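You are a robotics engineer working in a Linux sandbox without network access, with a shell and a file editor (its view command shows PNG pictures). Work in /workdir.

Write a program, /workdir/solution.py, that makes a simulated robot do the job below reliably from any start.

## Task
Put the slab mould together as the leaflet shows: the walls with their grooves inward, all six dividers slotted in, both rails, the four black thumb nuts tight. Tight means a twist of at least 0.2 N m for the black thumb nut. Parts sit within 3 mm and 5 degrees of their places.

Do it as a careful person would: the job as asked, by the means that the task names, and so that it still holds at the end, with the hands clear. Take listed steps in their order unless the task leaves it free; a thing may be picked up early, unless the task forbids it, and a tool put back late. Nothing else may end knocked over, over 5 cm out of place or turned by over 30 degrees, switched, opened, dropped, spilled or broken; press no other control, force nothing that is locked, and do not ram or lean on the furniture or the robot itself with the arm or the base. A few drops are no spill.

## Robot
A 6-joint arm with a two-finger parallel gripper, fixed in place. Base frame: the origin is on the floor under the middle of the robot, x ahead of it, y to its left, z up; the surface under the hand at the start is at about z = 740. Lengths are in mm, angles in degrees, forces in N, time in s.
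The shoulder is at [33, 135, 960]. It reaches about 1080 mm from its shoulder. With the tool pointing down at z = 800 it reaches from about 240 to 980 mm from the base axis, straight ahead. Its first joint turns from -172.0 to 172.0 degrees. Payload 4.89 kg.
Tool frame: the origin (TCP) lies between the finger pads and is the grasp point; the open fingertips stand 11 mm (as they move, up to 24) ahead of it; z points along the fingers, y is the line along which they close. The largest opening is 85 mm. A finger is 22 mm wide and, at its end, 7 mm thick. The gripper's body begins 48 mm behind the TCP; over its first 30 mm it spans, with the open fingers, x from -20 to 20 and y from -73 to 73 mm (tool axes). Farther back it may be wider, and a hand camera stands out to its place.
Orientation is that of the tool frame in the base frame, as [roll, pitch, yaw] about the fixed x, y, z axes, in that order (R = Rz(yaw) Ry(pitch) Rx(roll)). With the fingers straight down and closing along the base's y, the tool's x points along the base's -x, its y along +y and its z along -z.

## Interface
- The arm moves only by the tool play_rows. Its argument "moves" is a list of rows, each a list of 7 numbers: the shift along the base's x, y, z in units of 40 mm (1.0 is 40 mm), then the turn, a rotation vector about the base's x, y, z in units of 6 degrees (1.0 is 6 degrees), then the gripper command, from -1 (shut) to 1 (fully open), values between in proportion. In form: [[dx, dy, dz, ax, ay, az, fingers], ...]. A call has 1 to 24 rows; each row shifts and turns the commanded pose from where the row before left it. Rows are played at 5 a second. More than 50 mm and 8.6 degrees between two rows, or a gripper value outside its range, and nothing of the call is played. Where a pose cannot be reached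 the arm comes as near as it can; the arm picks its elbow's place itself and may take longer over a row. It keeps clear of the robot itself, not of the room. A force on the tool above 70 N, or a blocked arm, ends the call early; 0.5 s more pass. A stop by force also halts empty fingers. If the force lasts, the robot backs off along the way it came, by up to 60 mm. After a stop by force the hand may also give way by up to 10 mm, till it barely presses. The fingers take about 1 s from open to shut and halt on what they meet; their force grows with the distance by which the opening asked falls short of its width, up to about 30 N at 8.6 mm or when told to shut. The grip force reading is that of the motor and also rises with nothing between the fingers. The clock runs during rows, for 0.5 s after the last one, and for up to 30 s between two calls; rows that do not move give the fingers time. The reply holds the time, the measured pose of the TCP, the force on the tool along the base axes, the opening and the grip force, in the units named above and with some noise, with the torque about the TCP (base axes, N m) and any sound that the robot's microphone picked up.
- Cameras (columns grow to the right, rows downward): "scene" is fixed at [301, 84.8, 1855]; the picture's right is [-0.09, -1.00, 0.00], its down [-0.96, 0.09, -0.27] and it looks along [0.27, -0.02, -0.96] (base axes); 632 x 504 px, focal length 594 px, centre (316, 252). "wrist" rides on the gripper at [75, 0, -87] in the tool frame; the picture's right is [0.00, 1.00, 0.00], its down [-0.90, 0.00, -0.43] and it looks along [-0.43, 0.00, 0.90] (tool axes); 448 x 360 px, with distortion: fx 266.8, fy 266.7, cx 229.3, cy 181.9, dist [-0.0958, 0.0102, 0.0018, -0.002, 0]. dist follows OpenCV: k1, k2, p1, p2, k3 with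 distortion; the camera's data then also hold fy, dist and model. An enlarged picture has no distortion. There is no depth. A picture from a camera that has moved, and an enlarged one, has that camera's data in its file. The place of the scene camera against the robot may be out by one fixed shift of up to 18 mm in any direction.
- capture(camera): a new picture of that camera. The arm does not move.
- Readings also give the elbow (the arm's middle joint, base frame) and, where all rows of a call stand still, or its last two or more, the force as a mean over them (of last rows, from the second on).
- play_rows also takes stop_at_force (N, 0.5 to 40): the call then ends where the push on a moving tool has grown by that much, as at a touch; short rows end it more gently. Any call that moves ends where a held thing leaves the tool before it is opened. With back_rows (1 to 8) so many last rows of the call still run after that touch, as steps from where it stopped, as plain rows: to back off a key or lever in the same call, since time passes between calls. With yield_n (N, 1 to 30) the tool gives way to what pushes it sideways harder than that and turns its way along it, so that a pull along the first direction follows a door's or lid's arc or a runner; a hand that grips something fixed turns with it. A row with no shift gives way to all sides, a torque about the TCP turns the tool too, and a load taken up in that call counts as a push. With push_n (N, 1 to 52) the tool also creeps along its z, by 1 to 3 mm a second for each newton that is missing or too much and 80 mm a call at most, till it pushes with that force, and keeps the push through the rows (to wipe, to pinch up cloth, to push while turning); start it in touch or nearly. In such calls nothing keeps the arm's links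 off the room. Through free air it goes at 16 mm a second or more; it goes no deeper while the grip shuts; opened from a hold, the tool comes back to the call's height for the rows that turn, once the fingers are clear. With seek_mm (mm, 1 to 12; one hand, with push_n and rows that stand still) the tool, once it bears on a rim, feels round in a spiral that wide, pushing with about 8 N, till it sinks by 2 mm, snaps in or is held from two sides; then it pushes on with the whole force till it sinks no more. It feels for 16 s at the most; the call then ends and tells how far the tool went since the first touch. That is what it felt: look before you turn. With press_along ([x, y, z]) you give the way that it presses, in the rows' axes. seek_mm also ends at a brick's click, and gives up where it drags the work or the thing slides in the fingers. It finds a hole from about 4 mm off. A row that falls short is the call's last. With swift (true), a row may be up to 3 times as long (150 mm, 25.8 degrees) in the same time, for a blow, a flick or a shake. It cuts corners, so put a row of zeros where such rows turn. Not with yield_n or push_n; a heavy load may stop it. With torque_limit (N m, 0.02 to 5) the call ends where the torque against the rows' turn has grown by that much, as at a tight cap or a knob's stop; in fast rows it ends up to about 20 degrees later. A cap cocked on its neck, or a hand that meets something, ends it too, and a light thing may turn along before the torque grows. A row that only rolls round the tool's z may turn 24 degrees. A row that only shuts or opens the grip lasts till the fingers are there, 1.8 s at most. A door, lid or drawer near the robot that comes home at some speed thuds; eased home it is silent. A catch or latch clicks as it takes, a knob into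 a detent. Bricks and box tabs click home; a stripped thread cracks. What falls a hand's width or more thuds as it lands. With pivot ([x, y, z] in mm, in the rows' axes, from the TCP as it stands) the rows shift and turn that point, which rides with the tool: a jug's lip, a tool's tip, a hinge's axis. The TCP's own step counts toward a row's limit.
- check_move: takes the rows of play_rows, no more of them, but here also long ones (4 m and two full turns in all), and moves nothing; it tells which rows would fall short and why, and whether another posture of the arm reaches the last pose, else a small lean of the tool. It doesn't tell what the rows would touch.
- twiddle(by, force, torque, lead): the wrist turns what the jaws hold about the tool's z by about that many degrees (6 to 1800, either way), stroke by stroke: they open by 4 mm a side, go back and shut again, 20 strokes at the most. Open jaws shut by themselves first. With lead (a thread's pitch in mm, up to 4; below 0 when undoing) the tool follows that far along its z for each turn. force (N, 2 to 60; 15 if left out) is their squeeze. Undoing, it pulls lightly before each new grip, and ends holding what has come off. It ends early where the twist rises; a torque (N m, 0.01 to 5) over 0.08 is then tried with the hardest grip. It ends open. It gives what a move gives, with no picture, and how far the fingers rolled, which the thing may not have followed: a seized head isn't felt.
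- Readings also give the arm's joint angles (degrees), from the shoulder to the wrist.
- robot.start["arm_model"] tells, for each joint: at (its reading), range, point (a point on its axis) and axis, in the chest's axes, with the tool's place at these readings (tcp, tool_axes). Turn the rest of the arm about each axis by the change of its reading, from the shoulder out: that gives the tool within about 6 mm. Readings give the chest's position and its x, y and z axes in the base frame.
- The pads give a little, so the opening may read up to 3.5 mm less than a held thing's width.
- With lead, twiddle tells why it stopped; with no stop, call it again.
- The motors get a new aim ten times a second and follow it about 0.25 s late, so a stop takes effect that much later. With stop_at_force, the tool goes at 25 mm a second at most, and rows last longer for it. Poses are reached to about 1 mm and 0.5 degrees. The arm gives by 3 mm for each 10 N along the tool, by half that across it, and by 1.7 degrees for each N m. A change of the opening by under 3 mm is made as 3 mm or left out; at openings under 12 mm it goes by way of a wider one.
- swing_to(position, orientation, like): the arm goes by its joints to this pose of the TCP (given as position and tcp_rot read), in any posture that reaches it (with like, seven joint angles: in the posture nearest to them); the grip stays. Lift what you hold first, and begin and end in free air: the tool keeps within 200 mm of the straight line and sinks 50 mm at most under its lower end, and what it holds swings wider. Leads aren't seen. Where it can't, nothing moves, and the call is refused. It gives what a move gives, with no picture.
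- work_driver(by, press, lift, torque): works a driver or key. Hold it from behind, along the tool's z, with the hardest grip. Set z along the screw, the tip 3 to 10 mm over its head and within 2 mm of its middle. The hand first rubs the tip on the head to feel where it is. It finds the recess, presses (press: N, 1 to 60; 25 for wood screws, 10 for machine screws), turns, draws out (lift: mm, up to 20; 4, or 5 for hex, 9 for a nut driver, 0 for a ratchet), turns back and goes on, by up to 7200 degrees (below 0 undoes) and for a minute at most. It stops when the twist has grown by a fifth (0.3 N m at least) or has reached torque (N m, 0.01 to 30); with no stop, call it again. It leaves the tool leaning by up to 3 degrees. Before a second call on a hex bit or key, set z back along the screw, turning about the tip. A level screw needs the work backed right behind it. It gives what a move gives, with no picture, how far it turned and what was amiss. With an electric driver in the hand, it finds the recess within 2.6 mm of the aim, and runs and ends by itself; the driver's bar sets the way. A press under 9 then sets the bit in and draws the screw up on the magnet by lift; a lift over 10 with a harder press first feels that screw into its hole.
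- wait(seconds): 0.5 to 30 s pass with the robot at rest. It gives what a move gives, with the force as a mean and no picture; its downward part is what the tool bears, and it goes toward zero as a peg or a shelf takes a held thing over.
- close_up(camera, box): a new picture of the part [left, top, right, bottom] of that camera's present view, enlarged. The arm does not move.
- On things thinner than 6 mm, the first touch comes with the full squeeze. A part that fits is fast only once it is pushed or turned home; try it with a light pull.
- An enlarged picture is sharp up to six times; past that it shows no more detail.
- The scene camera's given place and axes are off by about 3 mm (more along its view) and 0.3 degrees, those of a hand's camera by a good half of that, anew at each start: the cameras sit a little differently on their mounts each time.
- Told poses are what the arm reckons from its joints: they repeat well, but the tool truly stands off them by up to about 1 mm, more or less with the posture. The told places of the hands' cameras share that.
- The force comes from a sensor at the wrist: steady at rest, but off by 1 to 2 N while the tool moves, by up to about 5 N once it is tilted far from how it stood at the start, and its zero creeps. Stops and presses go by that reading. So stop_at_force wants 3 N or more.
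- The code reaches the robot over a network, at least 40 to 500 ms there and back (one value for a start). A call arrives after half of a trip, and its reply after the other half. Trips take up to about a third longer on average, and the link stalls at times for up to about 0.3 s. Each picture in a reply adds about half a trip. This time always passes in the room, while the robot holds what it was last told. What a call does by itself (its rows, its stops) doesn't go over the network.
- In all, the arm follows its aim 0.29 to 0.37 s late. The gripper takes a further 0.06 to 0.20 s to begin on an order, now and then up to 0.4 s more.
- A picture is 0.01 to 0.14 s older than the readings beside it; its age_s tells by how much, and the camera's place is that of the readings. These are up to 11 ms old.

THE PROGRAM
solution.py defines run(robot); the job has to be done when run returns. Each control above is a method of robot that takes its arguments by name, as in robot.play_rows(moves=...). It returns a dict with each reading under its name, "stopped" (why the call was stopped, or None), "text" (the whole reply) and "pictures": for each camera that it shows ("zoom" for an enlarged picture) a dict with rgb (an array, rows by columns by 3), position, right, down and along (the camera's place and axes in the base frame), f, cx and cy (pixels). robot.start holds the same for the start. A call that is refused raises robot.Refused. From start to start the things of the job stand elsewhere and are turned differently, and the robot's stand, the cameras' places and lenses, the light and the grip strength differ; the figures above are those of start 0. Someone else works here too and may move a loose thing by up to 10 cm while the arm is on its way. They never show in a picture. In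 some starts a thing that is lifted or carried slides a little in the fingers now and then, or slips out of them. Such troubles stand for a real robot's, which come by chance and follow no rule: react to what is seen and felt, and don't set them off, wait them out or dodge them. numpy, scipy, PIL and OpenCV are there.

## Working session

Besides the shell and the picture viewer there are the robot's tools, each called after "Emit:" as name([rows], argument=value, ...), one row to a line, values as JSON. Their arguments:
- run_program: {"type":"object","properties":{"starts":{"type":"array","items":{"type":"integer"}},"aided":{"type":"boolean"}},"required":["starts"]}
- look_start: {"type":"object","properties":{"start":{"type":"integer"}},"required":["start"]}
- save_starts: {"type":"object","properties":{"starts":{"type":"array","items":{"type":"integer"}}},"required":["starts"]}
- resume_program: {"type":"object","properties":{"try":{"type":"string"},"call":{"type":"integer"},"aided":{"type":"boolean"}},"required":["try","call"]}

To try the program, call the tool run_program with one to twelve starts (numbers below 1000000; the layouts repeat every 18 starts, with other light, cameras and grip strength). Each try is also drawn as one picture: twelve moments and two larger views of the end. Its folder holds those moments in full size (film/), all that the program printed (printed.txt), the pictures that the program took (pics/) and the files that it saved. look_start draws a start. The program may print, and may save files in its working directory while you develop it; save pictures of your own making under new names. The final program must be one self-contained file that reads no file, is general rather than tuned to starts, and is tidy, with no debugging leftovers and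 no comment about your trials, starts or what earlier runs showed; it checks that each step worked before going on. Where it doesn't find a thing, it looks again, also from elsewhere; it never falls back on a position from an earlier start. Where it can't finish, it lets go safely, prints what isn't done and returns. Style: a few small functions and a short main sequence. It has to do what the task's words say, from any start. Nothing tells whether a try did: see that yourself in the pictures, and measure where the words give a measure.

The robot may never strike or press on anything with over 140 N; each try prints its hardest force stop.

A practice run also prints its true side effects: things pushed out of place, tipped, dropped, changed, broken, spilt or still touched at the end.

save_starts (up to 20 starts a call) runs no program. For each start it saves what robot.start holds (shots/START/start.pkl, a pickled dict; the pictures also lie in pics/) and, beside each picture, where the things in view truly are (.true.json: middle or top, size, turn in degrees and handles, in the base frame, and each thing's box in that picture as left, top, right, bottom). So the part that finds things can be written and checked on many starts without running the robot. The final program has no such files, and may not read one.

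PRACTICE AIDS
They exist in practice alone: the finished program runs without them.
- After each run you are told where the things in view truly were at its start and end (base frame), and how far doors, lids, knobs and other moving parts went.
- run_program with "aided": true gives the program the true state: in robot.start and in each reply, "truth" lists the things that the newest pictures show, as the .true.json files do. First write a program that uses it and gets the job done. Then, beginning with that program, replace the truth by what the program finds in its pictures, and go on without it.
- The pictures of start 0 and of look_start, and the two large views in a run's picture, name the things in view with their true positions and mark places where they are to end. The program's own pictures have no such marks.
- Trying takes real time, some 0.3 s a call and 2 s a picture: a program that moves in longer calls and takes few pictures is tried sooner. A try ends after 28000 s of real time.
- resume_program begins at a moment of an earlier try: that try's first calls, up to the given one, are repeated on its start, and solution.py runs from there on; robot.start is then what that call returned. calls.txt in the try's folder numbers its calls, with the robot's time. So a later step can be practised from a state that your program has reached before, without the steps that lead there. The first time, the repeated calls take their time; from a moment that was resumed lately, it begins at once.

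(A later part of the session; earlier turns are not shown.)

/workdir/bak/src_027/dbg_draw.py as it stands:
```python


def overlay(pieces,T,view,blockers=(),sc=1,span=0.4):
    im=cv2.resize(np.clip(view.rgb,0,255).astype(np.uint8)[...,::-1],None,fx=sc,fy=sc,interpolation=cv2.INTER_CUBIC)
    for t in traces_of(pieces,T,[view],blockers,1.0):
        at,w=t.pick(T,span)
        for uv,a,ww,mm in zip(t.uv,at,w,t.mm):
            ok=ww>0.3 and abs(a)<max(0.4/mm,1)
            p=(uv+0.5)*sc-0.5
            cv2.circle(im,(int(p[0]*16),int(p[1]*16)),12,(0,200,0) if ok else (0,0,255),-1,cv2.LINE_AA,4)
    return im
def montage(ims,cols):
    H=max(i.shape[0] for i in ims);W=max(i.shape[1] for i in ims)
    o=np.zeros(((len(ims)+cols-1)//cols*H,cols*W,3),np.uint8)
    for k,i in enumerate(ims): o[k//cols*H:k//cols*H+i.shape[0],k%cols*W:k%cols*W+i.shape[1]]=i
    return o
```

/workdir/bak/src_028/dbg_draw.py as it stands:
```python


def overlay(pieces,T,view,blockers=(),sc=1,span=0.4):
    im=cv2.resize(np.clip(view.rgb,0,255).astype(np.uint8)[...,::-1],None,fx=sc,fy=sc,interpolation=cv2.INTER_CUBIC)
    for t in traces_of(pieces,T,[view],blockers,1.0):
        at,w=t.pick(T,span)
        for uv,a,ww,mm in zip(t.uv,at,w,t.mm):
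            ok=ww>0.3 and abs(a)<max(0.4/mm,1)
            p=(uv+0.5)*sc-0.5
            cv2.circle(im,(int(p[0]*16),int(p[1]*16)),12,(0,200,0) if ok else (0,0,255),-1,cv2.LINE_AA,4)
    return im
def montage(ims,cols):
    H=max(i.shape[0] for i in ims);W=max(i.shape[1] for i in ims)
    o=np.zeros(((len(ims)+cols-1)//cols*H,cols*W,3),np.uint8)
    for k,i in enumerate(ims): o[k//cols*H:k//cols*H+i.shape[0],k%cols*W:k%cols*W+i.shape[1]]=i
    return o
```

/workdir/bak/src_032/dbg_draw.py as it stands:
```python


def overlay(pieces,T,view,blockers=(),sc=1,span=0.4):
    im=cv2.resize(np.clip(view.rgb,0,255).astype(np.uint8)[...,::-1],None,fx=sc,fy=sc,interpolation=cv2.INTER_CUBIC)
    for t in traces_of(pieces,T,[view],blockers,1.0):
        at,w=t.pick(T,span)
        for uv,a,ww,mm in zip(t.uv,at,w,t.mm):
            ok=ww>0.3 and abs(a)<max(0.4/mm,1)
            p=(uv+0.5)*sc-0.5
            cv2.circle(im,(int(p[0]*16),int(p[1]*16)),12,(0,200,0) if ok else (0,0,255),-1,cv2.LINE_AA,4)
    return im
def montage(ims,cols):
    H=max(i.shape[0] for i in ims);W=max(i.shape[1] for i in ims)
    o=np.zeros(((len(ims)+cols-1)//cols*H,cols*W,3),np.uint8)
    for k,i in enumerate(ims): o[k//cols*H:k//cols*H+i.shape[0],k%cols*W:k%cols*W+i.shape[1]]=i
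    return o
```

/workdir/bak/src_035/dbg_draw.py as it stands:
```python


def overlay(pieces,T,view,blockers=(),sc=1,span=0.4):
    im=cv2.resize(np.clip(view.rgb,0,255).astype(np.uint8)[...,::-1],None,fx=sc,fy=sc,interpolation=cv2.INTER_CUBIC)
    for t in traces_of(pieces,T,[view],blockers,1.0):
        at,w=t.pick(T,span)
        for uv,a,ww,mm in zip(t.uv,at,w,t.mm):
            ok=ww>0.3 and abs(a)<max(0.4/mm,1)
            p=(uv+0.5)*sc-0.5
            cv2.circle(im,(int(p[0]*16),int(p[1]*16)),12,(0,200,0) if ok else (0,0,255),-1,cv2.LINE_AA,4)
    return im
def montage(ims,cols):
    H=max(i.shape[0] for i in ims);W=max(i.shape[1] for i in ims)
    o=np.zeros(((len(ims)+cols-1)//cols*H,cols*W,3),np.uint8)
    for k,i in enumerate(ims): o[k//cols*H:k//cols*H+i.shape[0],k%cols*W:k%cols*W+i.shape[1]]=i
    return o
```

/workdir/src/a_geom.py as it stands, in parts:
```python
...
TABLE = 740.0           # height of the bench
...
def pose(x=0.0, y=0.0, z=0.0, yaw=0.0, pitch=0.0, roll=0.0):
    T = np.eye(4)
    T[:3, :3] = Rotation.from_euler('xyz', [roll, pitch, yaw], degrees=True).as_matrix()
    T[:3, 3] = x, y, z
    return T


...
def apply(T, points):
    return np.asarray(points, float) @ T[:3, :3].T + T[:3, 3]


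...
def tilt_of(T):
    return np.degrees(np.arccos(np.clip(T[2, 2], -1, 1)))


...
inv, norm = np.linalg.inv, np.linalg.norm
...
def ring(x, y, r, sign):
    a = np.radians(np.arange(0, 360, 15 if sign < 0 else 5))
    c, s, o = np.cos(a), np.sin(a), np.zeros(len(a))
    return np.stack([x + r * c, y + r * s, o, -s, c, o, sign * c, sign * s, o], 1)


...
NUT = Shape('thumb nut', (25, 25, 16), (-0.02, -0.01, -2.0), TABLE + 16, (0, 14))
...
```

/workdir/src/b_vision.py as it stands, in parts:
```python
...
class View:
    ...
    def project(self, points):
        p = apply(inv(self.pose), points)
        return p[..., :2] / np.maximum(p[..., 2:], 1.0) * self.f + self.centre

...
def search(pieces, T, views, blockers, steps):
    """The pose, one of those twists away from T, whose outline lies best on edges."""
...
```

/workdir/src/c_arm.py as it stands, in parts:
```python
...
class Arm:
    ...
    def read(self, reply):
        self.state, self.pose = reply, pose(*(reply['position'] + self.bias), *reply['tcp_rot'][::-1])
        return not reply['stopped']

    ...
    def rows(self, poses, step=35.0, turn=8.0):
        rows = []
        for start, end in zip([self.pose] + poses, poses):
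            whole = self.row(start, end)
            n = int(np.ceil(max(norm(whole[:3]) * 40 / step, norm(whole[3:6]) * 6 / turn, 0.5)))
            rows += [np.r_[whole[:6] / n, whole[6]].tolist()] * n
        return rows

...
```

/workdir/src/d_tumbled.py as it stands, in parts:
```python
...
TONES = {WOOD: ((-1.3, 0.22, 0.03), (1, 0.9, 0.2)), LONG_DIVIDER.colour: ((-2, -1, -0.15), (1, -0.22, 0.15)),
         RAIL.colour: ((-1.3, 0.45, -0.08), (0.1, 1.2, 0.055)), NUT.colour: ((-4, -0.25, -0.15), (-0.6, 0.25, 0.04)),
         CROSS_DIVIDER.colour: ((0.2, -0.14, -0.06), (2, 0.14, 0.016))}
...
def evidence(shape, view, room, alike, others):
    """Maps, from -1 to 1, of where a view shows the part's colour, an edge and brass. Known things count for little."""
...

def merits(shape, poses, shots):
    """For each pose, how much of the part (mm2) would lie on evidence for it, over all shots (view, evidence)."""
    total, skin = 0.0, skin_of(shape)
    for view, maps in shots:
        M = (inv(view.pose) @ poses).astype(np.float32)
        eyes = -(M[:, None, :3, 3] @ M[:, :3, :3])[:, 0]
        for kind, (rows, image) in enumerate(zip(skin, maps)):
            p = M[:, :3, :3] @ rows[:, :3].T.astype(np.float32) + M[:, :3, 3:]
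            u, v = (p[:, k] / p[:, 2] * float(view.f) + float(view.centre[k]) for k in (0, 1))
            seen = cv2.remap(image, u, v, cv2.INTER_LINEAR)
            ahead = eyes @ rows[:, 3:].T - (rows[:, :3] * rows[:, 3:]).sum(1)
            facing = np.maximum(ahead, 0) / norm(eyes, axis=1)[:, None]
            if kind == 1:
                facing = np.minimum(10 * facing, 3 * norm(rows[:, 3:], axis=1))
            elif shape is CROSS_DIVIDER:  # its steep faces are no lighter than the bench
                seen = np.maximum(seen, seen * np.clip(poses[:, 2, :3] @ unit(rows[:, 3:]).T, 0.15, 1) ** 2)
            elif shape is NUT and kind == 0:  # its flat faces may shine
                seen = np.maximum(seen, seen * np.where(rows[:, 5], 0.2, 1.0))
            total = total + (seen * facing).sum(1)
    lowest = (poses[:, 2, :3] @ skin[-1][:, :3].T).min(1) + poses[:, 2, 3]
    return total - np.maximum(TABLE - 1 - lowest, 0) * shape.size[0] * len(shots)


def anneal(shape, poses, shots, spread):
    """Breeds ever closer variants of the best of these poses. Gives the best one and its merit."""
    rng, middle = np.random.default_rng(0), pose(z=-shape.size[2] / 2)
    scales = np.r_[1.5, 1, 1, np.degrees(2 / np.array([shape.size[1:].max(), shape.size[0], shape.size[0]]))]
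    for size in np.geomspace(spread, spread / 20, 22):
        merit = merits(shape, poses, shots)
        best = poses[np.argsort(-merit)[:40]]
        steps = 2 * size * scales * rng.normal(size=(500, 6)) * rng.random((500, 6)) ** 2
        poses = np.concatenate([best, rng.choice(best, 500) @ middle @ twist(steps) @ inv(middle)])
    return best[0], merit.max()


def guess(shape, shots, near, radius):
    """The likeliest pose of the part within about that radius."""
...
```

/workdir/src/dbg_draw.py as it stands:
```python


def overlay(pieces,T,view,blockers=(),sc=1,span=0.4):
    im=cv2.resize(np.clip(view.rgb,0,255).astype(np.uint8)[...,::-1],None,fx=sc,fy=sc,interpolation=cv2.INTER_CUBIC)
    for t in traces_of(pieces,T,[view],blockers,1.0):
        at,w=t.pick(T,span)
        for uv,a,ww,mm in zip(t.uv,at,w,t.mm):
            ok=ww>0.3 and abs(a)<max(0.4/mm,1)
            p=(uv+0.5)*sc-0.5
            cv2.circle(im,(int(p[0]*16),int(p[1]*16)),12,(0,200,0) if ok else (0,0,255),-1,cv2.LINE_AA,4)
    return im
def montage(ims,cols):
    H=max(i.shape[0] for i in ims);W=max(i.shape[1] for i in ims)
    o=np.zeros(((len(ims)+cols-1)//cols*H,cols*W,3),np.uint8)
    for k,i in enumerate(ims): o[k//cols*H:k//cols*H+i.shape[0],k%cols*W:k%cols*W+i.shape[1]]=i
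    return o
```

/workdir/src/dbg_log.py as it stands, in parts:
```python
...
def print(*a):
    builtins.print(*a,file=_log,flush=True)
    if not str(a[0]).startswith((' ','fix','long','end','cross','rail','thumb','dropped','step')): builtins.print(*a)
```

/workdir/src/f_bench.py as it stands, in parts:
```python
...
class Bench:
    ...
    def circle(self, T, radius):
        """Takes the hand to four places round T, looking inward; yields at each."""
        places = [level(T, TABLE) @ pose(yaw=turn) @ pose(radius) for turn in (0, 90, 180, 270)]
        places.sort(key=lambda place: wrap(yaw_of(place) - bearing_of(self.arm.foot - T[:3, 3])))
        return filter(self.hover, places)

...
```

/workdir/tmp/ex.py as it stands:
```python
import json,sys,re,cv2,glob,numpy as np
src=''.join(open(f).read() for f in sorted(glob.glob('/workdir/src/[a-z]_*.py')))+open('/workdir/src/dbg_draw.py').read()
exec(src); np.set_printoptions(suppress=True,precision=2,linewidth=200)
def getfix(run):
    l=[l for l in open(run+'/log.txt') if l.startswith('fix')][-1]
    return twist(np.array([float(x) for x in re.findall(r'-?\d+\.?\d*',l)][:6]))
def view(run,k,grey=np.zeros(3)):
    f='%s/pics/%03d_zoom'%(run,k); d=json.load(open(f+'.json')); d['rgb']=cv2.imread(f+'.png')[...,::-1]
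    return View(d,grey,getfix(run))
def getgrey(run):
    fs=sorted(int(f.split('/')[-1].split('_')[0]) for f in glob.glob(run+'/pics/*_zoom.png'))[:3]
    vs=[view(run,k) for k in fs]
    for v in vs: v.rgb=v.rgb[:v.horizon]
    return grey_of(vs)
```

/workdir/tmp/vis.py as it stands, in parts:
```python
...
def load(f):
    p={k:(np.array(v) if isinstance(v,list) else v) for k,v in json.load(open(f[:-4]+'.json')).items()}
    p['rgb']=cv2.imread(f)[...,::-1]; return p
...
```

View /workdir/tmp/a.png

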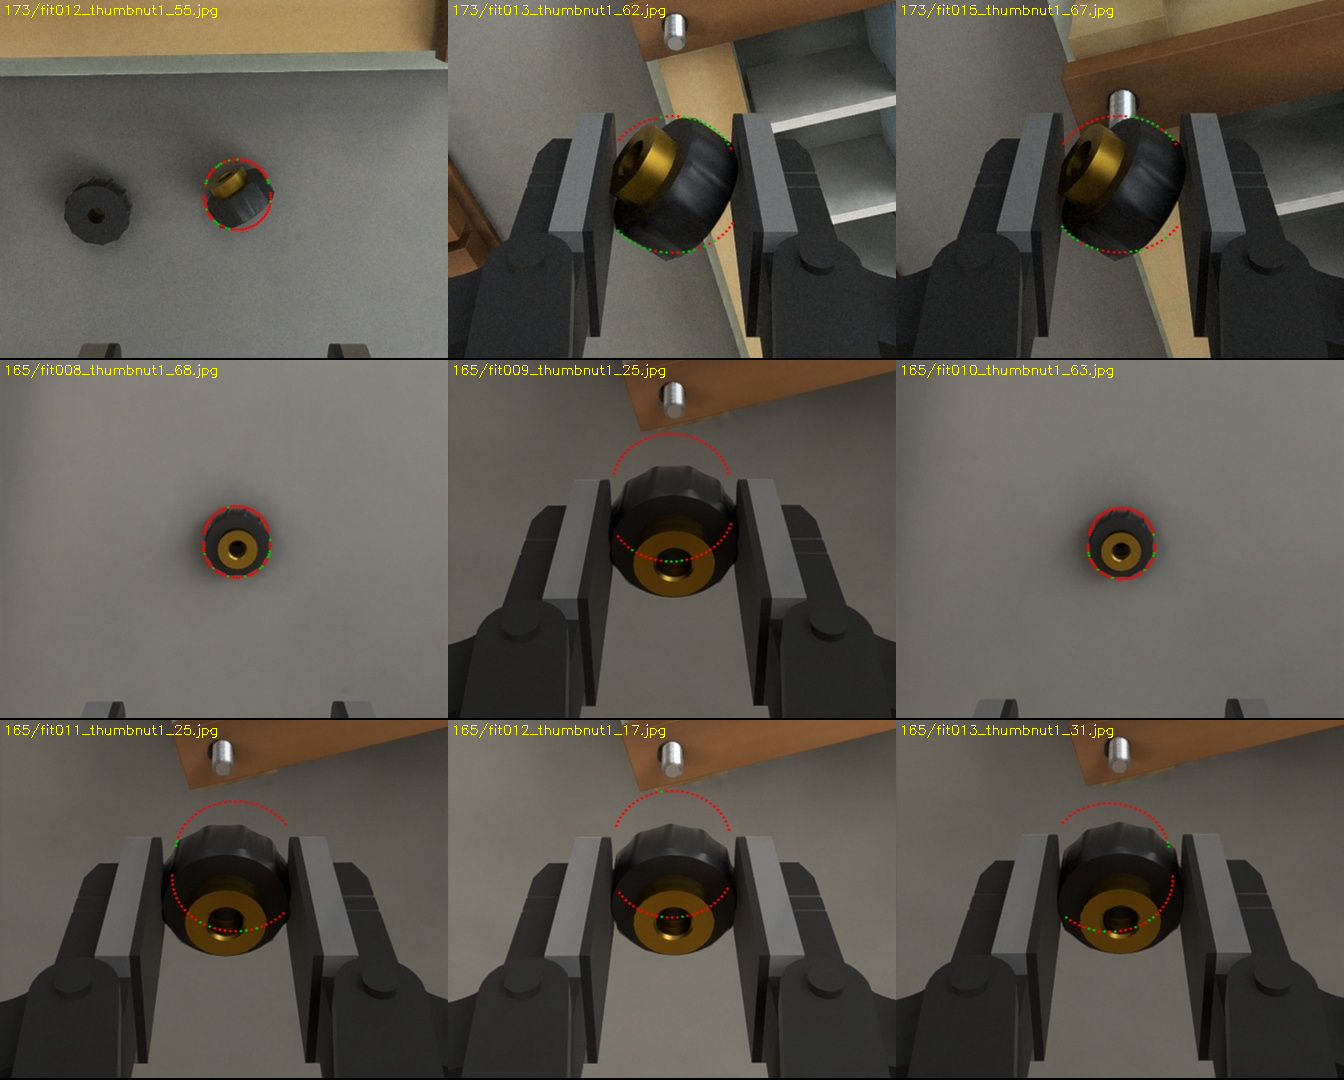

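```bash
cd /workdir; cat > tmp/n1.py <<'E'
import glob,re,numpy as np
L=[];H=[];LO=[]
for f in sorted(glob.glob('runs/0[23]*_start*/log.txt')):
    on=False
    for l in open(f):
        if l.startswith('step'): on='thumb' in l
        if not on: continue
        if l.startswith('  loose'):
            s=float(re.search(r'\] \[([\d.]+)\]',l).group(1)); L.append((s,f[5:17]))
        if l.startswith('  held'):
            s=float(l.split(']')[1].split()[0]); H.append((s,f[5:17]))
        if l.startswith('  lower'):
            LO.append((float(l.split('[')[2].split(']')[0].split()[2]),f[5:17]))
for n,A in (('loose',L),('held',H)):
    a=np.array([x[0] for x in A]); print(n,len(a),np.histogram(a,np.arange(0,1.06,0.05))[0]); print([x for x in A if x[0]<0.82 and '165' not in x[1]])
a=np.array([x[0] for x in LO]); print(np.histogram(a,np.arange(0,14,0.5))[0],[x for x in LO if x[0]>6 or x[0]<3])
E
python3 tmp/n1.py; grep -n "DROP" runs/036_start173/log.txt; awk '/step thumb/{f=1} f' runs/036_start165/log.txt | grep -v "settle\|mould \|seen" | cut -c1-160 | sed -n '128,260p' | grep -v "grip 6\|closed"
```

```text
loose 244 [ 2  1  1  0  0  0  0  0  0  0  0  2  1  3 11 18 28 61 89 26  1]
[(0.78, '027_start133'), (0.68, '027_start134'), (0.76, '027_start134'), (0.81, '027_start135'), (0.81, '027_start135'), (0.76, '027_start140'), (0.06, '028_start149'), (0.78, '028_start149'), (0.78, '028_start151'), (0.72, '028_start151'), (0.79, '028_start151'), (0.78, '028_start152'), (0.03, '028_start153'), (0.03, '031_start149'), (0.81, '031_start149'), (0.81, '031_start155'), (0.79, '031_start158'), (0.74, '031_start158'), (0.68, '034_start182'), (0.78, '034_start194'), (0.79, '034_start194'), (0.76, '034_start194'), (0.76, '035_start191'), (0.72, '036_start170'), (0.72, '036_start172'), (0.56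, '036_start173'), (0.81, '036_start175'), (0.11, '036_start176'), (0.56, '036_start176'), (0.79, '036_start176')]
held 379 [  0   0   0   1   3   5   2   0   0   0   0   0   1   1   1   1   2   1
  36 150 175]
[(0.63, '036_start173'), (0.68, '036_start173')]
[ 1  0  0  0  0  0  1  8 29 83 55  6  0  0  0  0  0  0  0  0  1  0  0  0
  0  0  0] [(0.02, '036_start165'), (10.43, '036_start173')]
8:  DROP [611. 222. 905.] [  5. -78. 146.]
80:  DROP [654.  25. 905.] [-33. 120. 146.]
198:  DROP [ 550. -143.  906.] [ 74. 285. 146.]
242:  DROP [535. -18. 905.] [ 87. 160. 145.]
  hunt 1 [1152.6   36.2  735.6] 146 0.3 [1, 1, 1, 1] True
  hunt 2 [554.1 -25.8 746.2] 78 0.42 [1, 1, 1, 1] True
  truth []
  grip 5.6 13.9 25.0 False 42 [-13. -14.   7.]
  down 0 2.4 [-0.1 -0.1  5.9] [619. -51. 759.]
  loose [-1.31 -2.67 -0.02 -0.02  0.01  0.  ] [0.76] 1
  held [  0.21   1.01 -13.68  -0.     0.    -0.  ] 0.18 25.1 3765.7
thumb nut: the thumb nut does not show in the fingers
  down 0 0.3 [ 0.8  0.  -1.1] [607. -38. 767.]
  loose [-0.16 -0.08 -0.02 -0.02  0.01  0.  ] [0.74] 1
  held [ -2.04  -0.04 -10.97  -0.     0.     0.  ] 0.32 25.1 3823.3
thumb nut: the thumb nut does not show in the fingers
  down 0 -0.3 [-1.  -0.3  0.2] [607. -38. 766.]
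  loose [ 0.03 -0.06 -0.02 -0.03  0.    0.  ] [0.75] 1
  held [ -0.76   0.19 -14.56   0.     0.     0.  ] 0.27 25.1 3880.6
thumb nut: the thumb nut does not show in the fingers
  down 0 0.2 [-0.3  0.1  0.1] [607. -38. 766.]
  loose [-0.07  0.28 -0.02 -0.02  0.01  0.  ] [0.74] 1
  held [ -0.7    0.85 -14.37  -0.     0.    -0.  ] 0.3 25.1 3938.0
thumb nut: the thumb nut does not show in the fingers
  down 0 -0.2 [ 0.8 -0.6 -0. ] [608. -39. 766.]
  loose [ 0.29  0.18 -0.02 -0.03  0.01  0.  ] [0.75] 1
  held [ -0.21   0.69 -14.87  -0.     0.    -0.  ] 0.33 25.1 3995.7
thumb nut: the thumb nut does not show in the fingers
  down 0 0.5 [0.5 0.6 0.2] [608. -39. 765.]
  loose [ 0.24  0.12 -0.02 -0.03  0.01  0.  ] [0.78] 1
  held [-0.3  -1.97 -2.6   0.   -0.    0.  ] 0.77 25.1 4053.1
  held [-0.24 -1.87 -2.58  0.   -0.    0.  ] 0.71 25.1 4083.6
  lower True [-0.03  0.05  0.04] [ 0.21 -0.17  0.02] [1.9, 0.4, -1.5] [-0.05, 0.29, 0.02]
  twiddle [ -0.4   0.9   3.9  -0.4   0.9 150. ] None 1050.0 7
  twiddle [ -0.5   0.6  -0.3   0.4   0.5 150.2] None 1050.0 7
  twiddle [  0.2   0.   -4.2   0.7   0.  -29.4] the grip shut on nothing 690.0 5
  twiddle [ -0.9   0.1  -0.    0.1   0.3 150.7] None 1050.0 7
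  twiddle [ -0.6   1.3  -3.9   0.2   0.8 -29.6] the grip shut on nothing 870.0 6
  twiddle [ -1.1  -0.1  -0.5   0.3   1.  150.6] None 1050.0 7
  twiddle [  0.1   0.7  -3.6   0.    0.3 -30. ] the grip shut on nothing 510.0 4
  twiddle [  0.1   0.6  -0.5   0.1   0.2 150.4] None 1050.0 7
thumb nut: the nut does not get tight
  hunt 0 [ 632.5 -260.5  750.6] 27 0.1 [1, 1, 1, 1] True
  hunt 0 [ 612.3 -289.4  744.6] 88 0.11 [1, 1, 1, 1] True
  hunt 1 [994.4 -87.  748.6] 28 0.08 [1, 1, 1, 1] True
  hunt 1 [1172.1   15.3  738.6] 140 0.3 [1, 1, 1, 1] True
  hunt 2 [ 489.5 -241.6  775.9] 26 0.07 [1, 1, 1, 1] True
  hunt 2 [ 627.2 -272.   748.7] 44 0.16 [1, 1, 1, 1] True
  hunt 3 [ 519.  -361.7  817.2] 29 0.41 [1, 1, 1, 1] True
  truth []
  grip 5.2 0.0 25.0 False 28 [ 0.  0. 14.]
  down 0 -5.1 [ 0.5 -0.2  4.2] [607. -38. 767.]
  loose [-0.58  1.72 -0.02 -0.03  0.01  0.  ] [0.71] 1
  held [  0.88   0.04 -13.01   0.    -0.    -0.  ] 0.22 25.7 5107.0
thumb nut: the thumb nut does not show in the fingers
  down 0 0.1 [-0.4 -0.1 -0.3] [607. -38. 766.]
  loose [-0.1  -0.61 -0.02 -0.03  0.    0.  ] [0.71] 1
  held [  0.02   0.39 -15.02  -0.     0.    -0.  ] 0.22 25.7 5163.6
thumb nut: the thumb nut does not show in the fingers
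  down 0 -0.9 [0.1 0.5 0.1] [608. -39. 767.]
  loose [ 0.05 -0.12 -0.02 -0.02  0.01  0.  ] [0.72] 1
  held [ -1.06   0.11 -14.86  -0.     0.     0.  ] 0.23 25.1 5220.6
thumb nut: the thumb nut does not show in the fingers
  down 0 0.1 [ 0.1  0.1 -0. ] [607. -38. 766.]
  loose [-0.01 -0.01 -0.02 -0.03  0.    0.  ] [0.78] 1
  held [ -0.49  -0.08 -10.7   -0.    -0.     0.  ] 0.29 25.1 5277.9
thumb nut: the thumb nut does not show in the fingers
  down 0 1.8 [ 0.4 -0.1 -1.8] [607. -38. 766.]
  loose [-0.06  0.24 -0.02 -0.03  0.01  0.  ] [0.72] 1
thumb nut: stopped in row 3: the held thing left the tool
  hunt 0 [610.7 -41.5 749.4] 177 1.1 [1, 1, 1, 1] True
  truth []
  grip 5.7 47.4 25.0 False 42 [  7.  -5. -26.]
  down 94 2.1 [-0.7  0.6 -0.2] [619. -28. 765.]
  hunt 0 [620.6 -21.4 747.9] 5 0.74 [1, 1, 1, 1] True
  truth []
  loose [ 0.72  0.04 -0.02  0.   -0.03  0.  ] [0.93] 1
  held [ 1.3   0.24 -1.41  0.    0.    0.  ] 1.0 25.1 5531.4
  held [ 1.3   0.25 -1.4   0.    0.    0.  ] 0.98 25.1 5561.5
  lower False [-0.12  0.2  -0.07] [ 0.11 -0.99  4.83] [3.1, 0.3, -1.0] [-0.08, 0.43, -0.01]
  twiddle [ -0.7  -0.2   1.4  -0.7   1.1 140.8] None 1040.0 7
  twiddle [  0.4  -0.6   1.8  -0.7  -1.  140. ] None 1040.0 7
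  twiddle [ -0.8  -0.3   0.1   0.1  -0.  -12.5] the twist at the wrist rose to the torque asked for 216.0 5
  press True -0.1
```

```bash
cd /workdir; ls runs/036_start165/pics | wc -l; ls runs/036_start165/pics | tail -3; grep -n "close_up" runs/036_start165/calls.txt | wc -l; tail -3 runs/036_start165/calls.txt | cut -c1-200; cat tmp/fb.py | head -60; cat tmp/dl.py
```

```text
1598
991_zoom.png
995_zoom.json
995_zoom.png
781
2031 5768.5 s play_rows
2032 5769.8 s play_rows
2033 5771.9 s play_rows
exec(open('/workdir/tmp/dl.py').read())
import time
def known(r,shape,prev):
    things=[(SH[n],T) for n,T in r['loose']]+[(SH[n],r['base']@T) for n,T in r['placed']]+prev
    alike=[(s.hull,T) for s,T in things if s.colour==shape.colour]+[(BOARD_BOXES,r['board']),(ROOM_BOXES[3:],r['room'])]
    if shape is NUT: alike+=[(np.array([[(-116,-93,0),(116,93,45)]]),r['base'])]
    if shape is RAIL: alike+=[(b,T) for b,T in r['stands'] if b[0,1,2]==20]
    return alike,[(s.hull,T) for s,T in things if s.colour!=shape.colour]
def draw(shape,P,v,layer=None):
    im=np.clip(v.rgb[...,::-1],0,255).astype(np.uint8).copy() if layer is None else cv2.cvtColor((layer*127+128).astype(np.uint8),cv2.COLOR_GRAY2BGR)
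    C=grid_over(shape.hull[0]); uv=v.project(apply(P,C))
    for i,j in itertools.combinations(range(8),2):
        if (C[i]!=C[j]).sum()==1: cv2.line(im,tuple(int(x) for x in uv[i]),tuple(int(x) for x in uv[j]),(0,0,255) if C[i,2]+C[j,2] else (0,255,0),1)
    return im
if __name__=='__main__':
    rng=np.random.default_rng(0); prev=[]; ims=[]; bad=0; R={}; F={}; SL=[]
    for r in recs():
        t=r['truth']; shape=SH[r['name']]
        if r['id'].endswith('.0'): prev=[]
        if not t or not any(mk(d,r).inside(mk(d,r).project(t['centre'])) for d in r['views']): continue
        views=[mk(d,r) for d in r['views']]; close=[mk(d,r) for d in r['close']]; alike,others=known(r,shape,prev); t0=time.time()
        near=np.array(t['centre'])+rng.uniform(-70,70,3); mid=lambda T:apply(T,(0,0,-shape.size[2]/2))
        shots=[(v,evidence(shape,v,r['room'],alike,others)) for v in views]; zs=[(v,evidence(shape,v,r['room'],alike,others)) for v in close]
        P=guess(shape,shots,near,130); e1=mid(P)-t['centre']
        P2,_=anneal(shape,P[None],zs,6); m2=merits(shape,P2[None],zs)[0]/len(zs)/shape.size[:2].prod(); e2=mid(P2)-t['centre']
        P2=right_way_up(shape,P2,close); tilt=tilt_of(P2); dt=min(abs(tilt-t['tilt']),abs(180-tilt-t['tilt']) if shape not in DIVIDERS+(NUT,) else 999)
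        sl=[round(float(slotted(shape,w,close)),2) for w in (P2,P2@pose(z=-44,roll=180))] if shape in DIVIDERS else ''
        prev.append((shape,P2)); fail=norm(e2-(shape is LONG_WALL)*(e2@P2[:3,0])*P2[:3,0])>3.5 or dt>6; bad+=fail; R.setdefault(shape.name,[]).append(round(float(m2),2))
        if sl: SL.append((round(sl[0]/max(sl[1],.01),1),r['id']))
        alike,others=known(r,shape,prev); shots=[(v,evidence(shape,v,r['room'],alike,others)) for v in views]; Q=guess(shape,shots,near,200)
        F.setdefault(shape.name,[]).append((round(float(merits(shape,Q[None],shots)[0]/max(1,sum(v.inside(v.project(mid(Q))) for v in views))/shape.size[:2].prod()),2),r['id'],apply(inv(r['board']),mid(Q)).round().tolist()))
        if fail or '-v' in sys.argv: print(r['id'],shape.name,t['tilt'],e1.round(),'|',e2.round(1),round(dt),round(m2,2),sl,'%.1fs'%(time.time()-t0),flush=True)
        if fail:
            k=int(np.argmin([norm(v.project(t['centre'])-v.centre) for v in views]))
            for im in (draw(shape,P2,close[0]),draw(shape,P2,close[-1])):
                im=cv2.resize(im,(300,240),interpolation=cv2.INTER_AREA); cv2.putText(im,r['id'],(3,14),0,0.5,(0,255,255),1); ims.append(im)
    print('bad',bad); cv2.imwrite('/workdir/tmp/o.png',montage(ims[:36],6))
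    for k in R: print(k,'true',sorted(R[k])[:7],'false',sorted(F[k])[-3:])
    print(sorted(SL)[:10])
import pickle,glob,sys,os,numpy as np,cv2
sys.path.insert(0,'/workdir')
src=''.join(open(f).read() for f in sorted(glob.glob('/workdir/src/[a-z]_*.py'))+['/workdir/src/dbg_draw.py'])
exec(compile(src,'sol','exec'))
np.set_printoptions(suppress=True,linewidth=200,precision=2)
SH={s.name:s for s,*_ in STEPS}
def mk(d,r):
    v=View.__new__(View); v.rgb=cv2.imdecode(d['rgb'],1).astype(np.float32); v.grey=r['grey']; v.fix=r['fix']; v.told=d['told']; v.f=d['f']; v.centre=d['centre']; v.size=np.array(v.rgb.shape[1::-1]); return v
def recs(pat='/workdir/runs/026_start*/log.pkl'):
    for f in sorted(glob.glob(pat)):
        for k,r in enumerate(pickle.load(open(f,'rb'))):
            r['id']='%s.%d'%(f.split('start')[1].split('/')[0],k); yield r
```

```bash
cd /workdir; cat > tmp/n2.py <<'E'
exec(open('/workdir/tmp/ex.py').read())
import pickle,os
out=[]
for f in sorted(glob.glob('runs/0[23]*_start*/log.txt')):
    run=os.path.dirname(f); on=False; hs=[]
    for l in open(f):
        if l.startswith('step'): on='thumb' in l
        if on and l.startswith('  hunt'):
            m=re.match(r'  hunt (\d) \[(.*?)\] (\d+) (\S+)',l)
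            if m and float(m.group(4))>0.35: hs.append((np.array(m.group(2).split(),float),int(m.group(3)),float(m.group(4))))
    if not hs: continue
    ks=sorted(int(x.split('/')[-1].split('_')[0]) for x in glob.glob(run+'/pics/*_zoom.json'))
    J={k:json.load(open('%s/pics/%03d_zoom.json'%(run,k))) for k in ks}
    groups=[]; cur=[]
    for k in ks:
        d=J[k]; ok=600<d['f']<760 and d['position'][2]>1040 and (not cur or norm(np.array(d['position'])-J[cur[-1]]['position'])>30)
        if ok: cur.append(k)
        else:
            if len(cur)>=3: groups.append(cur)
            cur=[k] if 600<d['f']<760 and d['position'][2]>1040 else []
    grey=getgrey(run); last=-1
    for p,tilt,m in hs:
        for g in groups:
            if g[0]<=last: continue
            g4=[k for k in g if norm((lambda v:v.project(p)-v.size/2)(view(run,k)))<110][:4]
            if len(g4)>=3:
                last=g4[-1]; out.append(dict(run=run,ks=g4,p=p,tilt=tilt,m=m,grey=grey)); break
        else: print('none',run,p)
pickle.dump(out,open('tmp/nuts.pkl','wb'))
for o in out: print(o['run'][5:],o['ks'],o['p'],o['tilt'],o['m'])
E
python3 tmp/n2.py
```

```text
none runs/027_start134 [691.3 426.  748.4]
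none runs/031_start146 [944.9  44.9 747.1]
none runs/036_start173 [526.   91.4 772.6]
027_start136 [716, 718, 720] [715.2 384.2 747.8] 1 0.92
027_start140 [666, 668, 670, 673] [621.3  16.5 747.9] 5 0.81
027_start142 [886, 888, 890, 892] [540.  208.5 747.5] 5 0.83
028_start148 [815, 817, 819, 821] [723.1 -69.9 750. ] 36 0.89
028_start149 [1456, 1458, 1460, 1462] [494.   44.4 747.7] 6 0.71
028_start153 [1262, 1264, 1266, 1268] [323.8 -17.7 747.5] 1 0.75
028_start153 [1296, 1298, 1300, 1303] [324.1 -18.  747.5] 3 0.92
028_start153 [1326, 1328, 1330, 1333] [324.2 -17.6 747.5] 6 0.68
028_start153 [1355, 1357, 1359, 1363] [324.1 -17.8 747.7] 4 0.93
028_start153 [1385, 1387, 1389, 1391] [323.8 -17.7 747.6] 3 0.75
028_start153 [1419, 1422, 1424, 1426] [323.6 -17.5 747.3] 3 0.71
028_start153 [1454, 1456, 1458, 1461] [324.  -17.5 747.6] 5 0.68
028_start153 [1485, 1487, 1489, 1492] [324.  -17.9 747.3] 4 0.92
028_start153 [1514, 1516, 1518, 1521] [324.  -17.6 747.5] 4 0.69
028_start153 [1551, 1553, 1555, 1558] [323.9 -17.9 747.7] 3 0.82
028_start153 [1587, 1589, 1591, 1593] [323.8 -17.8 747.3] 0 0.73
028_start153 [1615, 1617, 1619, 1621] [323.7 -17.5 747.3] 3 0.76
028_start153 [1643, 1645, 1647, 1649] [324.2 -17.6 747.6] 4 0.79
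028_start153 [1677, 1679, 1681, 1685] [324.3 -17.7 747.5] 5 0.68
028_start153 [1714, 1716, 1718, 1720] [323.9 -17.5 747.4] 2 0.73
028_start153 [1742, 1744, 1746, 1748] [324.2 -17.6 747.4] 4 0.75
028_start153 [1771, 1773, 1775, 1777] [324.3 -17.9 747.3] 3 0.84
028_start153 [1805, 1807, 1809, 1811] [323.7 -17.6 747.3] 2 0.77
028_start153 [1839, 1841, 1843, 1847] [324.1 -17.9 747.7] 4 0.86
028_start153 [1869, 1871, 1873, 1875] [323.9 -17.7 747.4] 2 0.9
031_start149 [964, 966, 968, 970] [495.3  50.2 747.7] 5 0.71
032_start165 [1022, 1024, 1026, 1028] [ 842.  -114.4  749.9] 178 1.17
032_start165 [1046, 1048, 1050, 1053] [825.8 -89.  749.9] 178 1.17
032_start165 [1081, 1083, 1085, 1087] [607.5  -9.3 750.3] 41 0.39
034_start194 [808, 811, 813, 816] [786.6 -21.2 747.5] 5 0.87
034_start194 [935, 937, 939] [830.6 196.3 751.8] 91 0.73
034_start194 [971, 973, 975, 978] [540.2 217.2 747.3] 2 0.89
036_start165 [903, 905, 907, 910] [606.7 -37.7 748. ] 6 0.75
036_start165 [1012, 1014, 1016, 1019] [611.5 -90.8 749.6] 177 1.15
036_start165 [1047, 1049, 1051, 1053] [602.4 -41.4 746.5] 74 0.48
036_start165 [1098, 1100, 1102, 1104] [601.6 -40.2 750.8] 82 0.44
036_start165 [1126, 1128, 1130, 1132] [601.7 -39.6 750. ] 75 0.44
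036_start165 [1226, 1228, 1230, 1232] [ 642.6 -169.6  750.4] 174 0.86
036_start165 [1260, 1262, 1264, 1266] [605.5 -49.5 746.8] 76 0.47
036_start165 [1311, 1313, 1315, 1317] [605.  -48.8 750.9] 84 0.46
036_start165 [1339, 1341, 1343, 1345] [608.3 -45.3 752.7] 89 0.58
036_start165 [1373, 1375, 1377, 1380] [605.6 -39.2 748.1] 6 0.69
036_start165 [1425, 1427, 1429, 1432] [553.4 -26.5 746.1] 79 0.42
036_start165 [1505, 1507, 1509, 1512] [554.1 -25.8 746.2] 78 0.42
036_start165 [1857, 1859, 1861, 1863] [ 519.  -361.7  817.2] 29 0.41
036_start165 [2001, 2003, 2005, 2008] [610.7 -41.5 749.4] 177 1.1
036_start165 [2038, 2040, 2042, 2044] [620.6 -21.4 747.9] 5 0.74
036_start172 [1058, 1060, 1062, 1064] [707.1 492.1 747.2] 2 0.89
036_start173 [1383, 1385, 1387, 1389] [525.1  91.4 772.8] 41 0.49
036_start173 [1483, 1485, 1487, 1489] [525.3  90.7 770.6] 35 0.49
036_start173 [1582, 1584, 1586, 1589] [526.3  91.3 773.6] 39 0.46
036_start173 [1686, 1688, 1690, 1692] [525.8  90.7 770.7] 32 0.47
036_start173 [1789, 1791, 1793, 1796] [528.1  91.3 776.5] 33 0.38
036_start173 [1839, 1841, 1843, 1845] [526.8  93.2 779.1] 69 0.51
036_start173 [1942, 1944, 1946, 1948] [526.7  91.9 770.4] 32 0.46
036_start173 [2042, 2044, 2046, 2049] [528.1  92.1 776.4] 41 0.43
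036_start173 [2145, 2147, 2150, 2152] [527.8  91.2 777.8] 36 0.38
036_start173 [2198, 2200, 2202, 2204] [526.1  92.4 772. ] 40 0.48
036_start173 [2298, 2300, 2302, 2304] [532.3  89.3 783.4] 16 0.36
036_start176 [907, 909, 911, 913] [561.4  -9.1 747.7] 5 0.83
```

```bash
cd /workdir; cat > tmp/n3.py <<'E'
exec(open('/workdir/tmp/ex.py').read())
import pickle
N=pickle.load(open('tmp/nuts.pkl','rb'))
sel=[o for o in N if (20<o['tilt']<170 and '173' not in o['run'])]+[o for o in N if '173' in o['run']][:1]
ims=[]
for o in sel:
    row=[]
    for k in o['ks']:
        v=view(o['run'],k,o['grey']); uv=v.project(o['p']); im=cv2.getRectSubPix(v.rgb[...,::-1].copy(),(80,80),tuple(map(float,uv)))
        row.append(cv2.resize(np.clip(im*1.3,0,255).astype(np.uint8),(160,160),interpolation=cv2.INTER_CUBIC))
    while len(row)<4: row.append(np.zeros((160,160,3),np.uint8))
    cv2.putText(row[0],'%s %d %d'%(o['run'][-3:],o['ks'][0],o['tilt']),(2,12),0,0.45,(0,255,255),1); ims+=row
cv2.imwrite('tmp/a.png',montage(ims,8))
E
python3 tmp/n3.py
```

```text
(no output)
```

View /workdir/tmp/a.png

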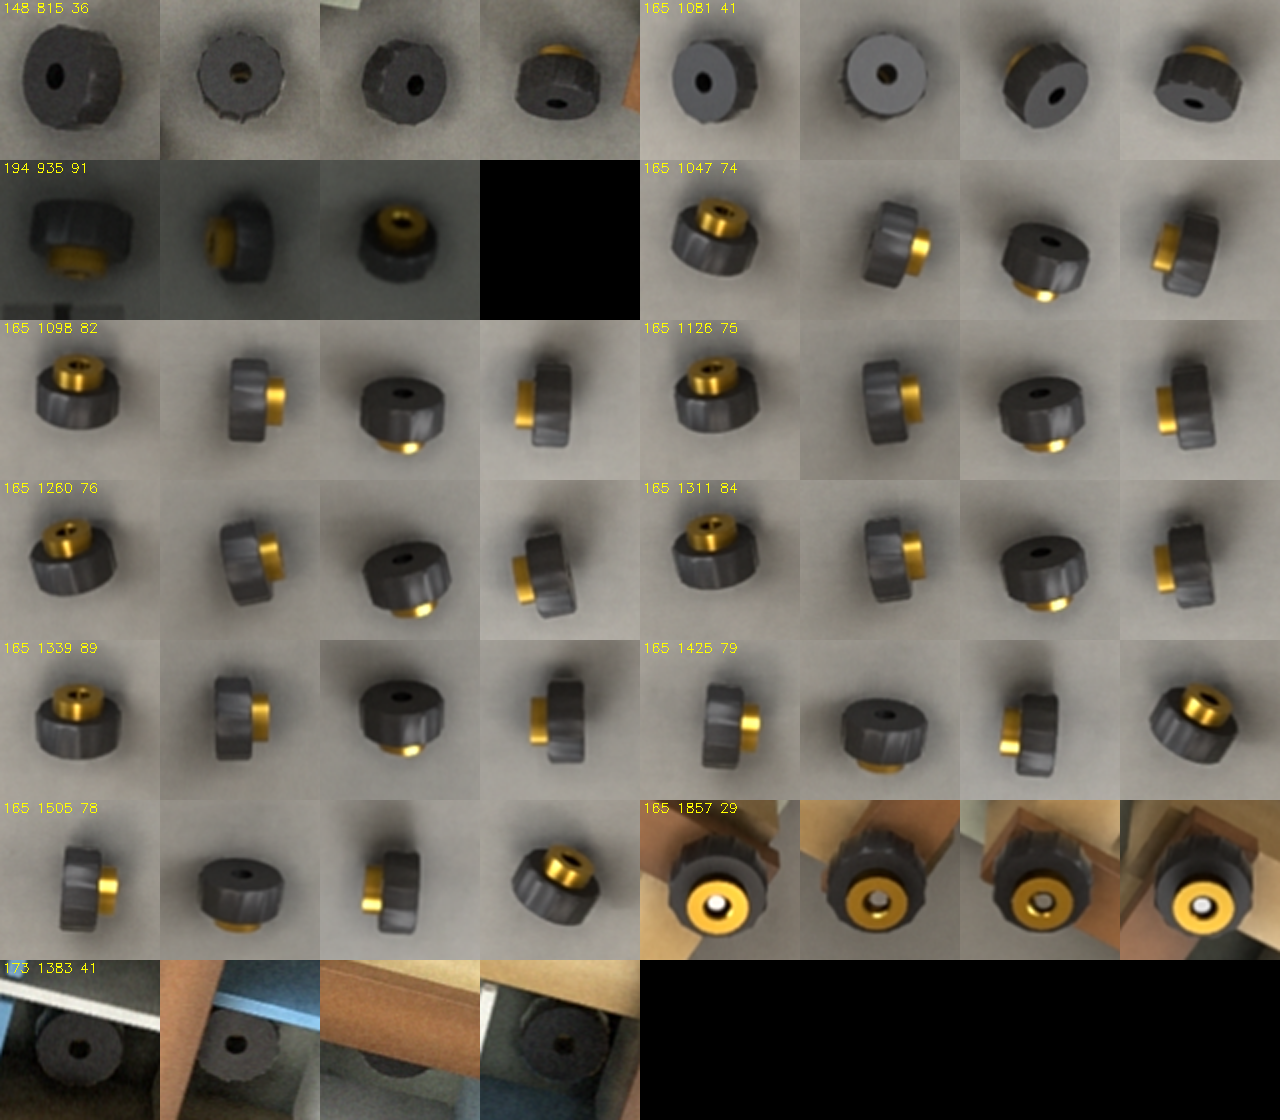

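```bash
cd /workdir; cat > tmp/n4.py <<'E'
exec(open('/workdir/tmp/ex.py').read())
import pickle
if len(sys.argv)>1: exec(open(sys.argv[1]).read())
N=pickle.load(open('tmp/nuts.pkl','rb'))
seen=set(); sel=[]
for o in N:
    key=(o['run'],tuple((o['p']/15).round()),o['tilt']//30)
    if key not in seen and not ('173' in o['run'] and any('173' in s['run'] for s in sel)): seen.add(key); sel.append(o)
WORK_BOXES=np.array([[(x,y,0),(x+100,y+100,0)] for x in range(200,1200,100) for y in range(-500,700,100)],float)
ims=[]
for o in sel:
    views=[view(o['run'],k,o['grey']) for k in o['ks']]
    shots=[(v,evidence(NUT,v,pose(z=TABLE),[],[])) for v in views]
    T=guess(NUT,shots,o['p']+(4,-3,0),20); m=merits(NUT,T[None],shots)[0]/len(shots)/625
    mid=pose(z=-8); F,mf=anneal(NUT,(T@mid@pose(roll=180)@inv(mid))[None],shots,3)
    print(o['run'][5:],o['ks'][0],'old',o['p'][2],o['tilt'],o['m'],'| new',apply(T,(0,0,-8))[2].round(1),round(tilt_of(T)),round(m,2),'| flipped',round(tilt_of(F)),round(mf/len(shots)/625,2),flush=True)
    for v in views[:2]:
        c=v.project(o['p']); im=cv2.resize(np.clip(cv2.getRectSubPix(v.rgb[...,::-1].copy(),(80,80),tuple(map(float,c)))*1.3,0,255).astype(np.uint8),(160,160),interpolation=cv2.INTER_CUBIC)
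        for r,z,col in ((12.5,0,(0,255,0)),(12.5,-11,(255,200,0)),(7,-16,(0,0,255))):
            P=ring(0,0,r,-1)[:,:3]+(0,0,z)
            for uv in (v.project(apply(T,P))-c+40)*2: cv2.circle(im,(int(uv[0]),int(uv[1])),1,col,-1)
        ims.append(im)
cv2.imwrite('tmp/a.png',montage(ims,8))
E
time python3 tmp/n4.py
```

```text
027_start136 716 old 747.8 1 0.92 | new 747.8 1 0.92 | flipped 1 0.92
027_start140 666 old 747.9 5 0.81 | new 748.1 5 0.81 | flipped 4 0.81
027_start142 886 old 747.5 5 0.83 | new 747.6 5 0.83 | flipped 33 0.78
028_start148 815 old 750.0 36 0.89 | new 750.0 35 0.89 | flipped 36 0.89
028_start149 1456 old 747.7 6 0.71 | new 747.6 6 0.73 | flipped 5 0.73
028_start153 1262 old 747.5 1 0.75 | new 747.5 2 0.78 | flipped 3 0.78
031_start149 964 old 747.7 5 0.71 | new 747.6 6 0.72 | flipped 5 0.72
032_start165 1022 old 749.9 178 1.17 | new 749.9 179 1.17 | flipped 0 0.54
032_start165 1046 old 749.9 178 1.17 | new 749.8 177 1.17 | flipped 1 0.54
032_start165 1081 old 750.3 41 0.39 | new 750.1 43 0.44 | flipped 6 0.34
034_start194 808 old 747.5 5 0.87 | new 747.7 6 0.87 | flipped 56 0.83
034_start194 935 old 751.8 91 0.73 | new 747.3 67 0.63 | flipped 97 0.76
034_start194 971 old 747.3 2 0.89 | new 747.3 1 0.89 | flipped 3 0.89
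036_start165 903 old 748.0 6 0.75 | new 747.9 5 0.75 | flipped 6 0.75
036_start165 1012 old 749.6 177 1.15 | new 749.5 179 1.15 | flipped 0 0.52
036_start165 1047 old 746.5 74 0.48 | new 752.2 99 0.57 | flipped 78 0.47
036_start165 1226 old 750.4 174 0.86 | new 749.2 169 0.87 | flipped 12 0.38
036_start165 1339 old 752.7 89 0.58 | new 752.6 88 0.58 | flipped 79 0.47
036_start165 1425 old 746.1 79 0.42 | new 753.8 85 0.54 | flipped 79 0.42
036_start165 1857 old 817.2 29 0.41 | new 815.6 33 0.49 | flipped 175 0.76
036_start165 2001 old 749.4 177 1.1 | new 749.3 177 1.1 | flipped 0 0.46
036_start165 2038 old 747.9 5 0.74 | new 747.8 5 0.74 | flipped 6 0.74
036_start172 1058 old 747.2 2 0.89 | new 747.6 2 0.89 | flipped 68 0.84
036_start173 1383 old 772.8 41 0.49 | new 772.9 42 0.52 | flipped 65 0.45
036_start176 907 old 747.7 5 0.83 | new 747.8 5 0.83 | flipped 5 0.83
real	0m29.218s
user	0m38.580s
sys	0m0.719s
```

```bash
cd /workdir; cat > tmp/v1.py <<'E'
import os
W=float(os.environ.get('W',40)); G=float(os.environ.get('G',0.2)); B=float(os.environ.get('B',-0.6))
TONES[NUT.colour]=((-4,-0.25,-0.15),(B,0.25,0.04))
_sk=skin_of
def skin_of(shape):
    out, up = ring(0, 0, 1, -1)[::2, :3], np.tile([0, 0, 1.0], (12, 1))
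    faces = [(r * out + z * up, 2 * r * s * up) for r, z, s in ((6, 0, 1), (10, 0, 1), (10.5, -11, -1))]
    faces += [(12 * out + z * up, 35 * out) for z in (-3, -8)]
    rims = [(12.5 * out + z * up, 3 * n) for z, s in ((0, 1), (-11, -1)) for n in (out, s * up)]
    collar = [(5.5 * out - 16 * up, -30 * up), (6.5*out-14*up, W*(out-up))]
    return [np.vstack([np.hstack(rows) for rows in kind]) for kind in (faces, rims, collar)]
import inspect
s=src[src.index('def merits'):src.index('def anneal')].replace("np.where(rows[:, 5], 0.2, 1.0)","np.where(rows[:, 5], 0.2, G)")
exec(s)
E
for v in "W=25 G=1" "W=25 G=0.2" "W=25 G=0.5 B=-0.45"; do (env $v python3 tmp/n4.py tmp/v1.py > "tmp/o_${v// /_}.txt" &) ; done; sleep 75; for f in tmp/o_W*; do echo $f; cut -c5- $f | awk '{print $1,$2,$5,"|",$9,$10,$11,"|",$14,$15}' | column -c 160; done
```

```text
tmp/o_W=25_G=0.2.txt
tmp/o_W=25_G=0.5_B=-0.45.txt
tmp/o_W=25_G=1.txtbash: column: command not found
bash: column: command not found
bash: column: command not found
```

```bash
cd /workdir; sleep 5; ls tmp/o_W*; paste <(awk '{print substr($1,10),$2,"|",$9,$10,$11,"/",$14,$15}' "tmp/o_W=25_G=1.txt") <(awk '{print "|",$9,$10,$11,"/",$14,$15}' "tmp/o_W=25_G=0.2.txt") <(awk '{print "|",$9,$10,$11,"/",$14,$15}' "tmp/o_W=25_G=0.5_B=-0.45.txt"); nproc
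```

```text
tmp/o_W=25_G=0.2.txt
tmp/o_W=25_G=0.5_B=-0.45.txt
tmp/o_W=25_G=1.txt
136 716 | 747.8 1 0.92 / 56 0.85	| 747.8 1 0.92 / 66 0.85	| 747.7 1 0.92 / 56 0.85
140 666 | 748.1 5 0.81 / 5 0.81	| 748.0 5 0.81 / 4 0.81	| 748.0 3 0.94 / 3 0.94
142 886 | 747.5 5 0.83 / 46 0.78	| 747.7 5 0.83 / 33 0.78	| 747.9 5 0.88 / 32 0.83
148 815 | 750.0 36 0.89 / 57 0.81	| 750.2 36 0.89 / 36 0.89	| 750.1 36 0.89 / 55 0.81
149 1456 | 747.7 5 0.73 / 5 0.73	| 747.7 6 0.73 / 6 0.73	| 747.7 3 0.93 / 3 0.93
153 1262 | 747.6 2 0.78 / 3 0.78	| 747.6 2 0.78 / 2 0.78	| 747.7 3 0.93 / 3 0.93
149 964 | 747.6 6 0.72 / 6 0.72	| 747.6 6 0.72 / 6 0.72	| 747.7 3 0.93 / 4 0.93
165 1022 | 749.9 179 1.58 / 0 0.54	| 750.0 179 1.58 / 0 0.54	| 749.9 178 1.59 / 0 0.55
165 1046 | 749.7 178 1.58 / 0 0.54	| 749.7 178 1.58 / 0 0.54	| 749.8 178 1.58 / 0 0.55
165 1081 | 749.6 42 0.44 / 7 0.36	| 749.8 42 0.44 / 6 0.42	| 749.7 41 0.62 / 9 0.57
194 808 | 747.5 5 0.87 / 37 0.83	| 747.6 5 0.87 / 37 0.83	| 747.6 6 0.87 / 34 0.83
194 935 | 747.9 60 0.63 / 92 0.76	| 751.8 92 0.75 / 61 0.64	| 748.5 74 0.7 / 91 0.76
194 971 | 747.2 2 0.89 / 4 0.89	| 747.3 2 0.89 / 1 0.89	| 747.1 1 0.89 / 3 0.89
165 903 | 747.9 6 0.75 / 4 0.75	| 747.9 6 0.75 / 6 0.75	| 747.9 3 0.8 / 3 0.8
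165 1012 | 749.4 178 1.56 / 1 0.52	| 749.5 179 1.56 / 0 0.52	| 750.0 179 1.57 / 0 0.54
165 1047 | 753.4 91 0.68 / 30 0.44	| 753.2 91 0.72 / 34 0.48	| 753.2 90 0.77 / 32 0.55
165 1226 | 750.7 177 1.12 / 1 0.38	| 750.6 174 1.15 / 3 0.42	| 750.7 176 1.16 / 4 0.42
165 1339 | 752.6 89 0.7 / 22 0.42	| 752.8 90 0.73 / 13 0.47	| 752.8 87 0.78 / 7 0.56
165 1425 | 754.0 92 0.65 / 34 0.39	| 753.7 90 0.7 / 34 0.45	| 754.0 92 0.75 / 35 0.49
165 1857 | 822.3 179 1.04 / 5 0.46	| 822.4 179 1.04 / 28 0.47	| 822.3 178 1.05 / 28 0.49
165 2001 | 749.3 178 1.51 / 0 0.46	| 749.2 177 1.51 / 0 0.46	| 749.9 179 1.56 / 0 0.53
165 2038 | 747.8 5 0.74 / 6 0.74	| 747.7 5 0.74 / 5 0.74	| 747.7 4 0.94 / 5 0.94
172 1058 | 747.3 0 0.89 / 65 0.84	| 747.7 2 0.89 / 68 0.84	| 747.9 1 0.89 / 67 0.84
173 1383 | 772.8 41 0.51 / 32 0.49	| 770.6 3 0.55 / 7 0.54	| 775.5 34 0.54 / 30 0.5
176 907 | 748.0 4 0.83 / 5 0.83	| 747.6 4 0.85 / 5 0.85	| 747.8 5 0.86 / 5 0.86
2
```

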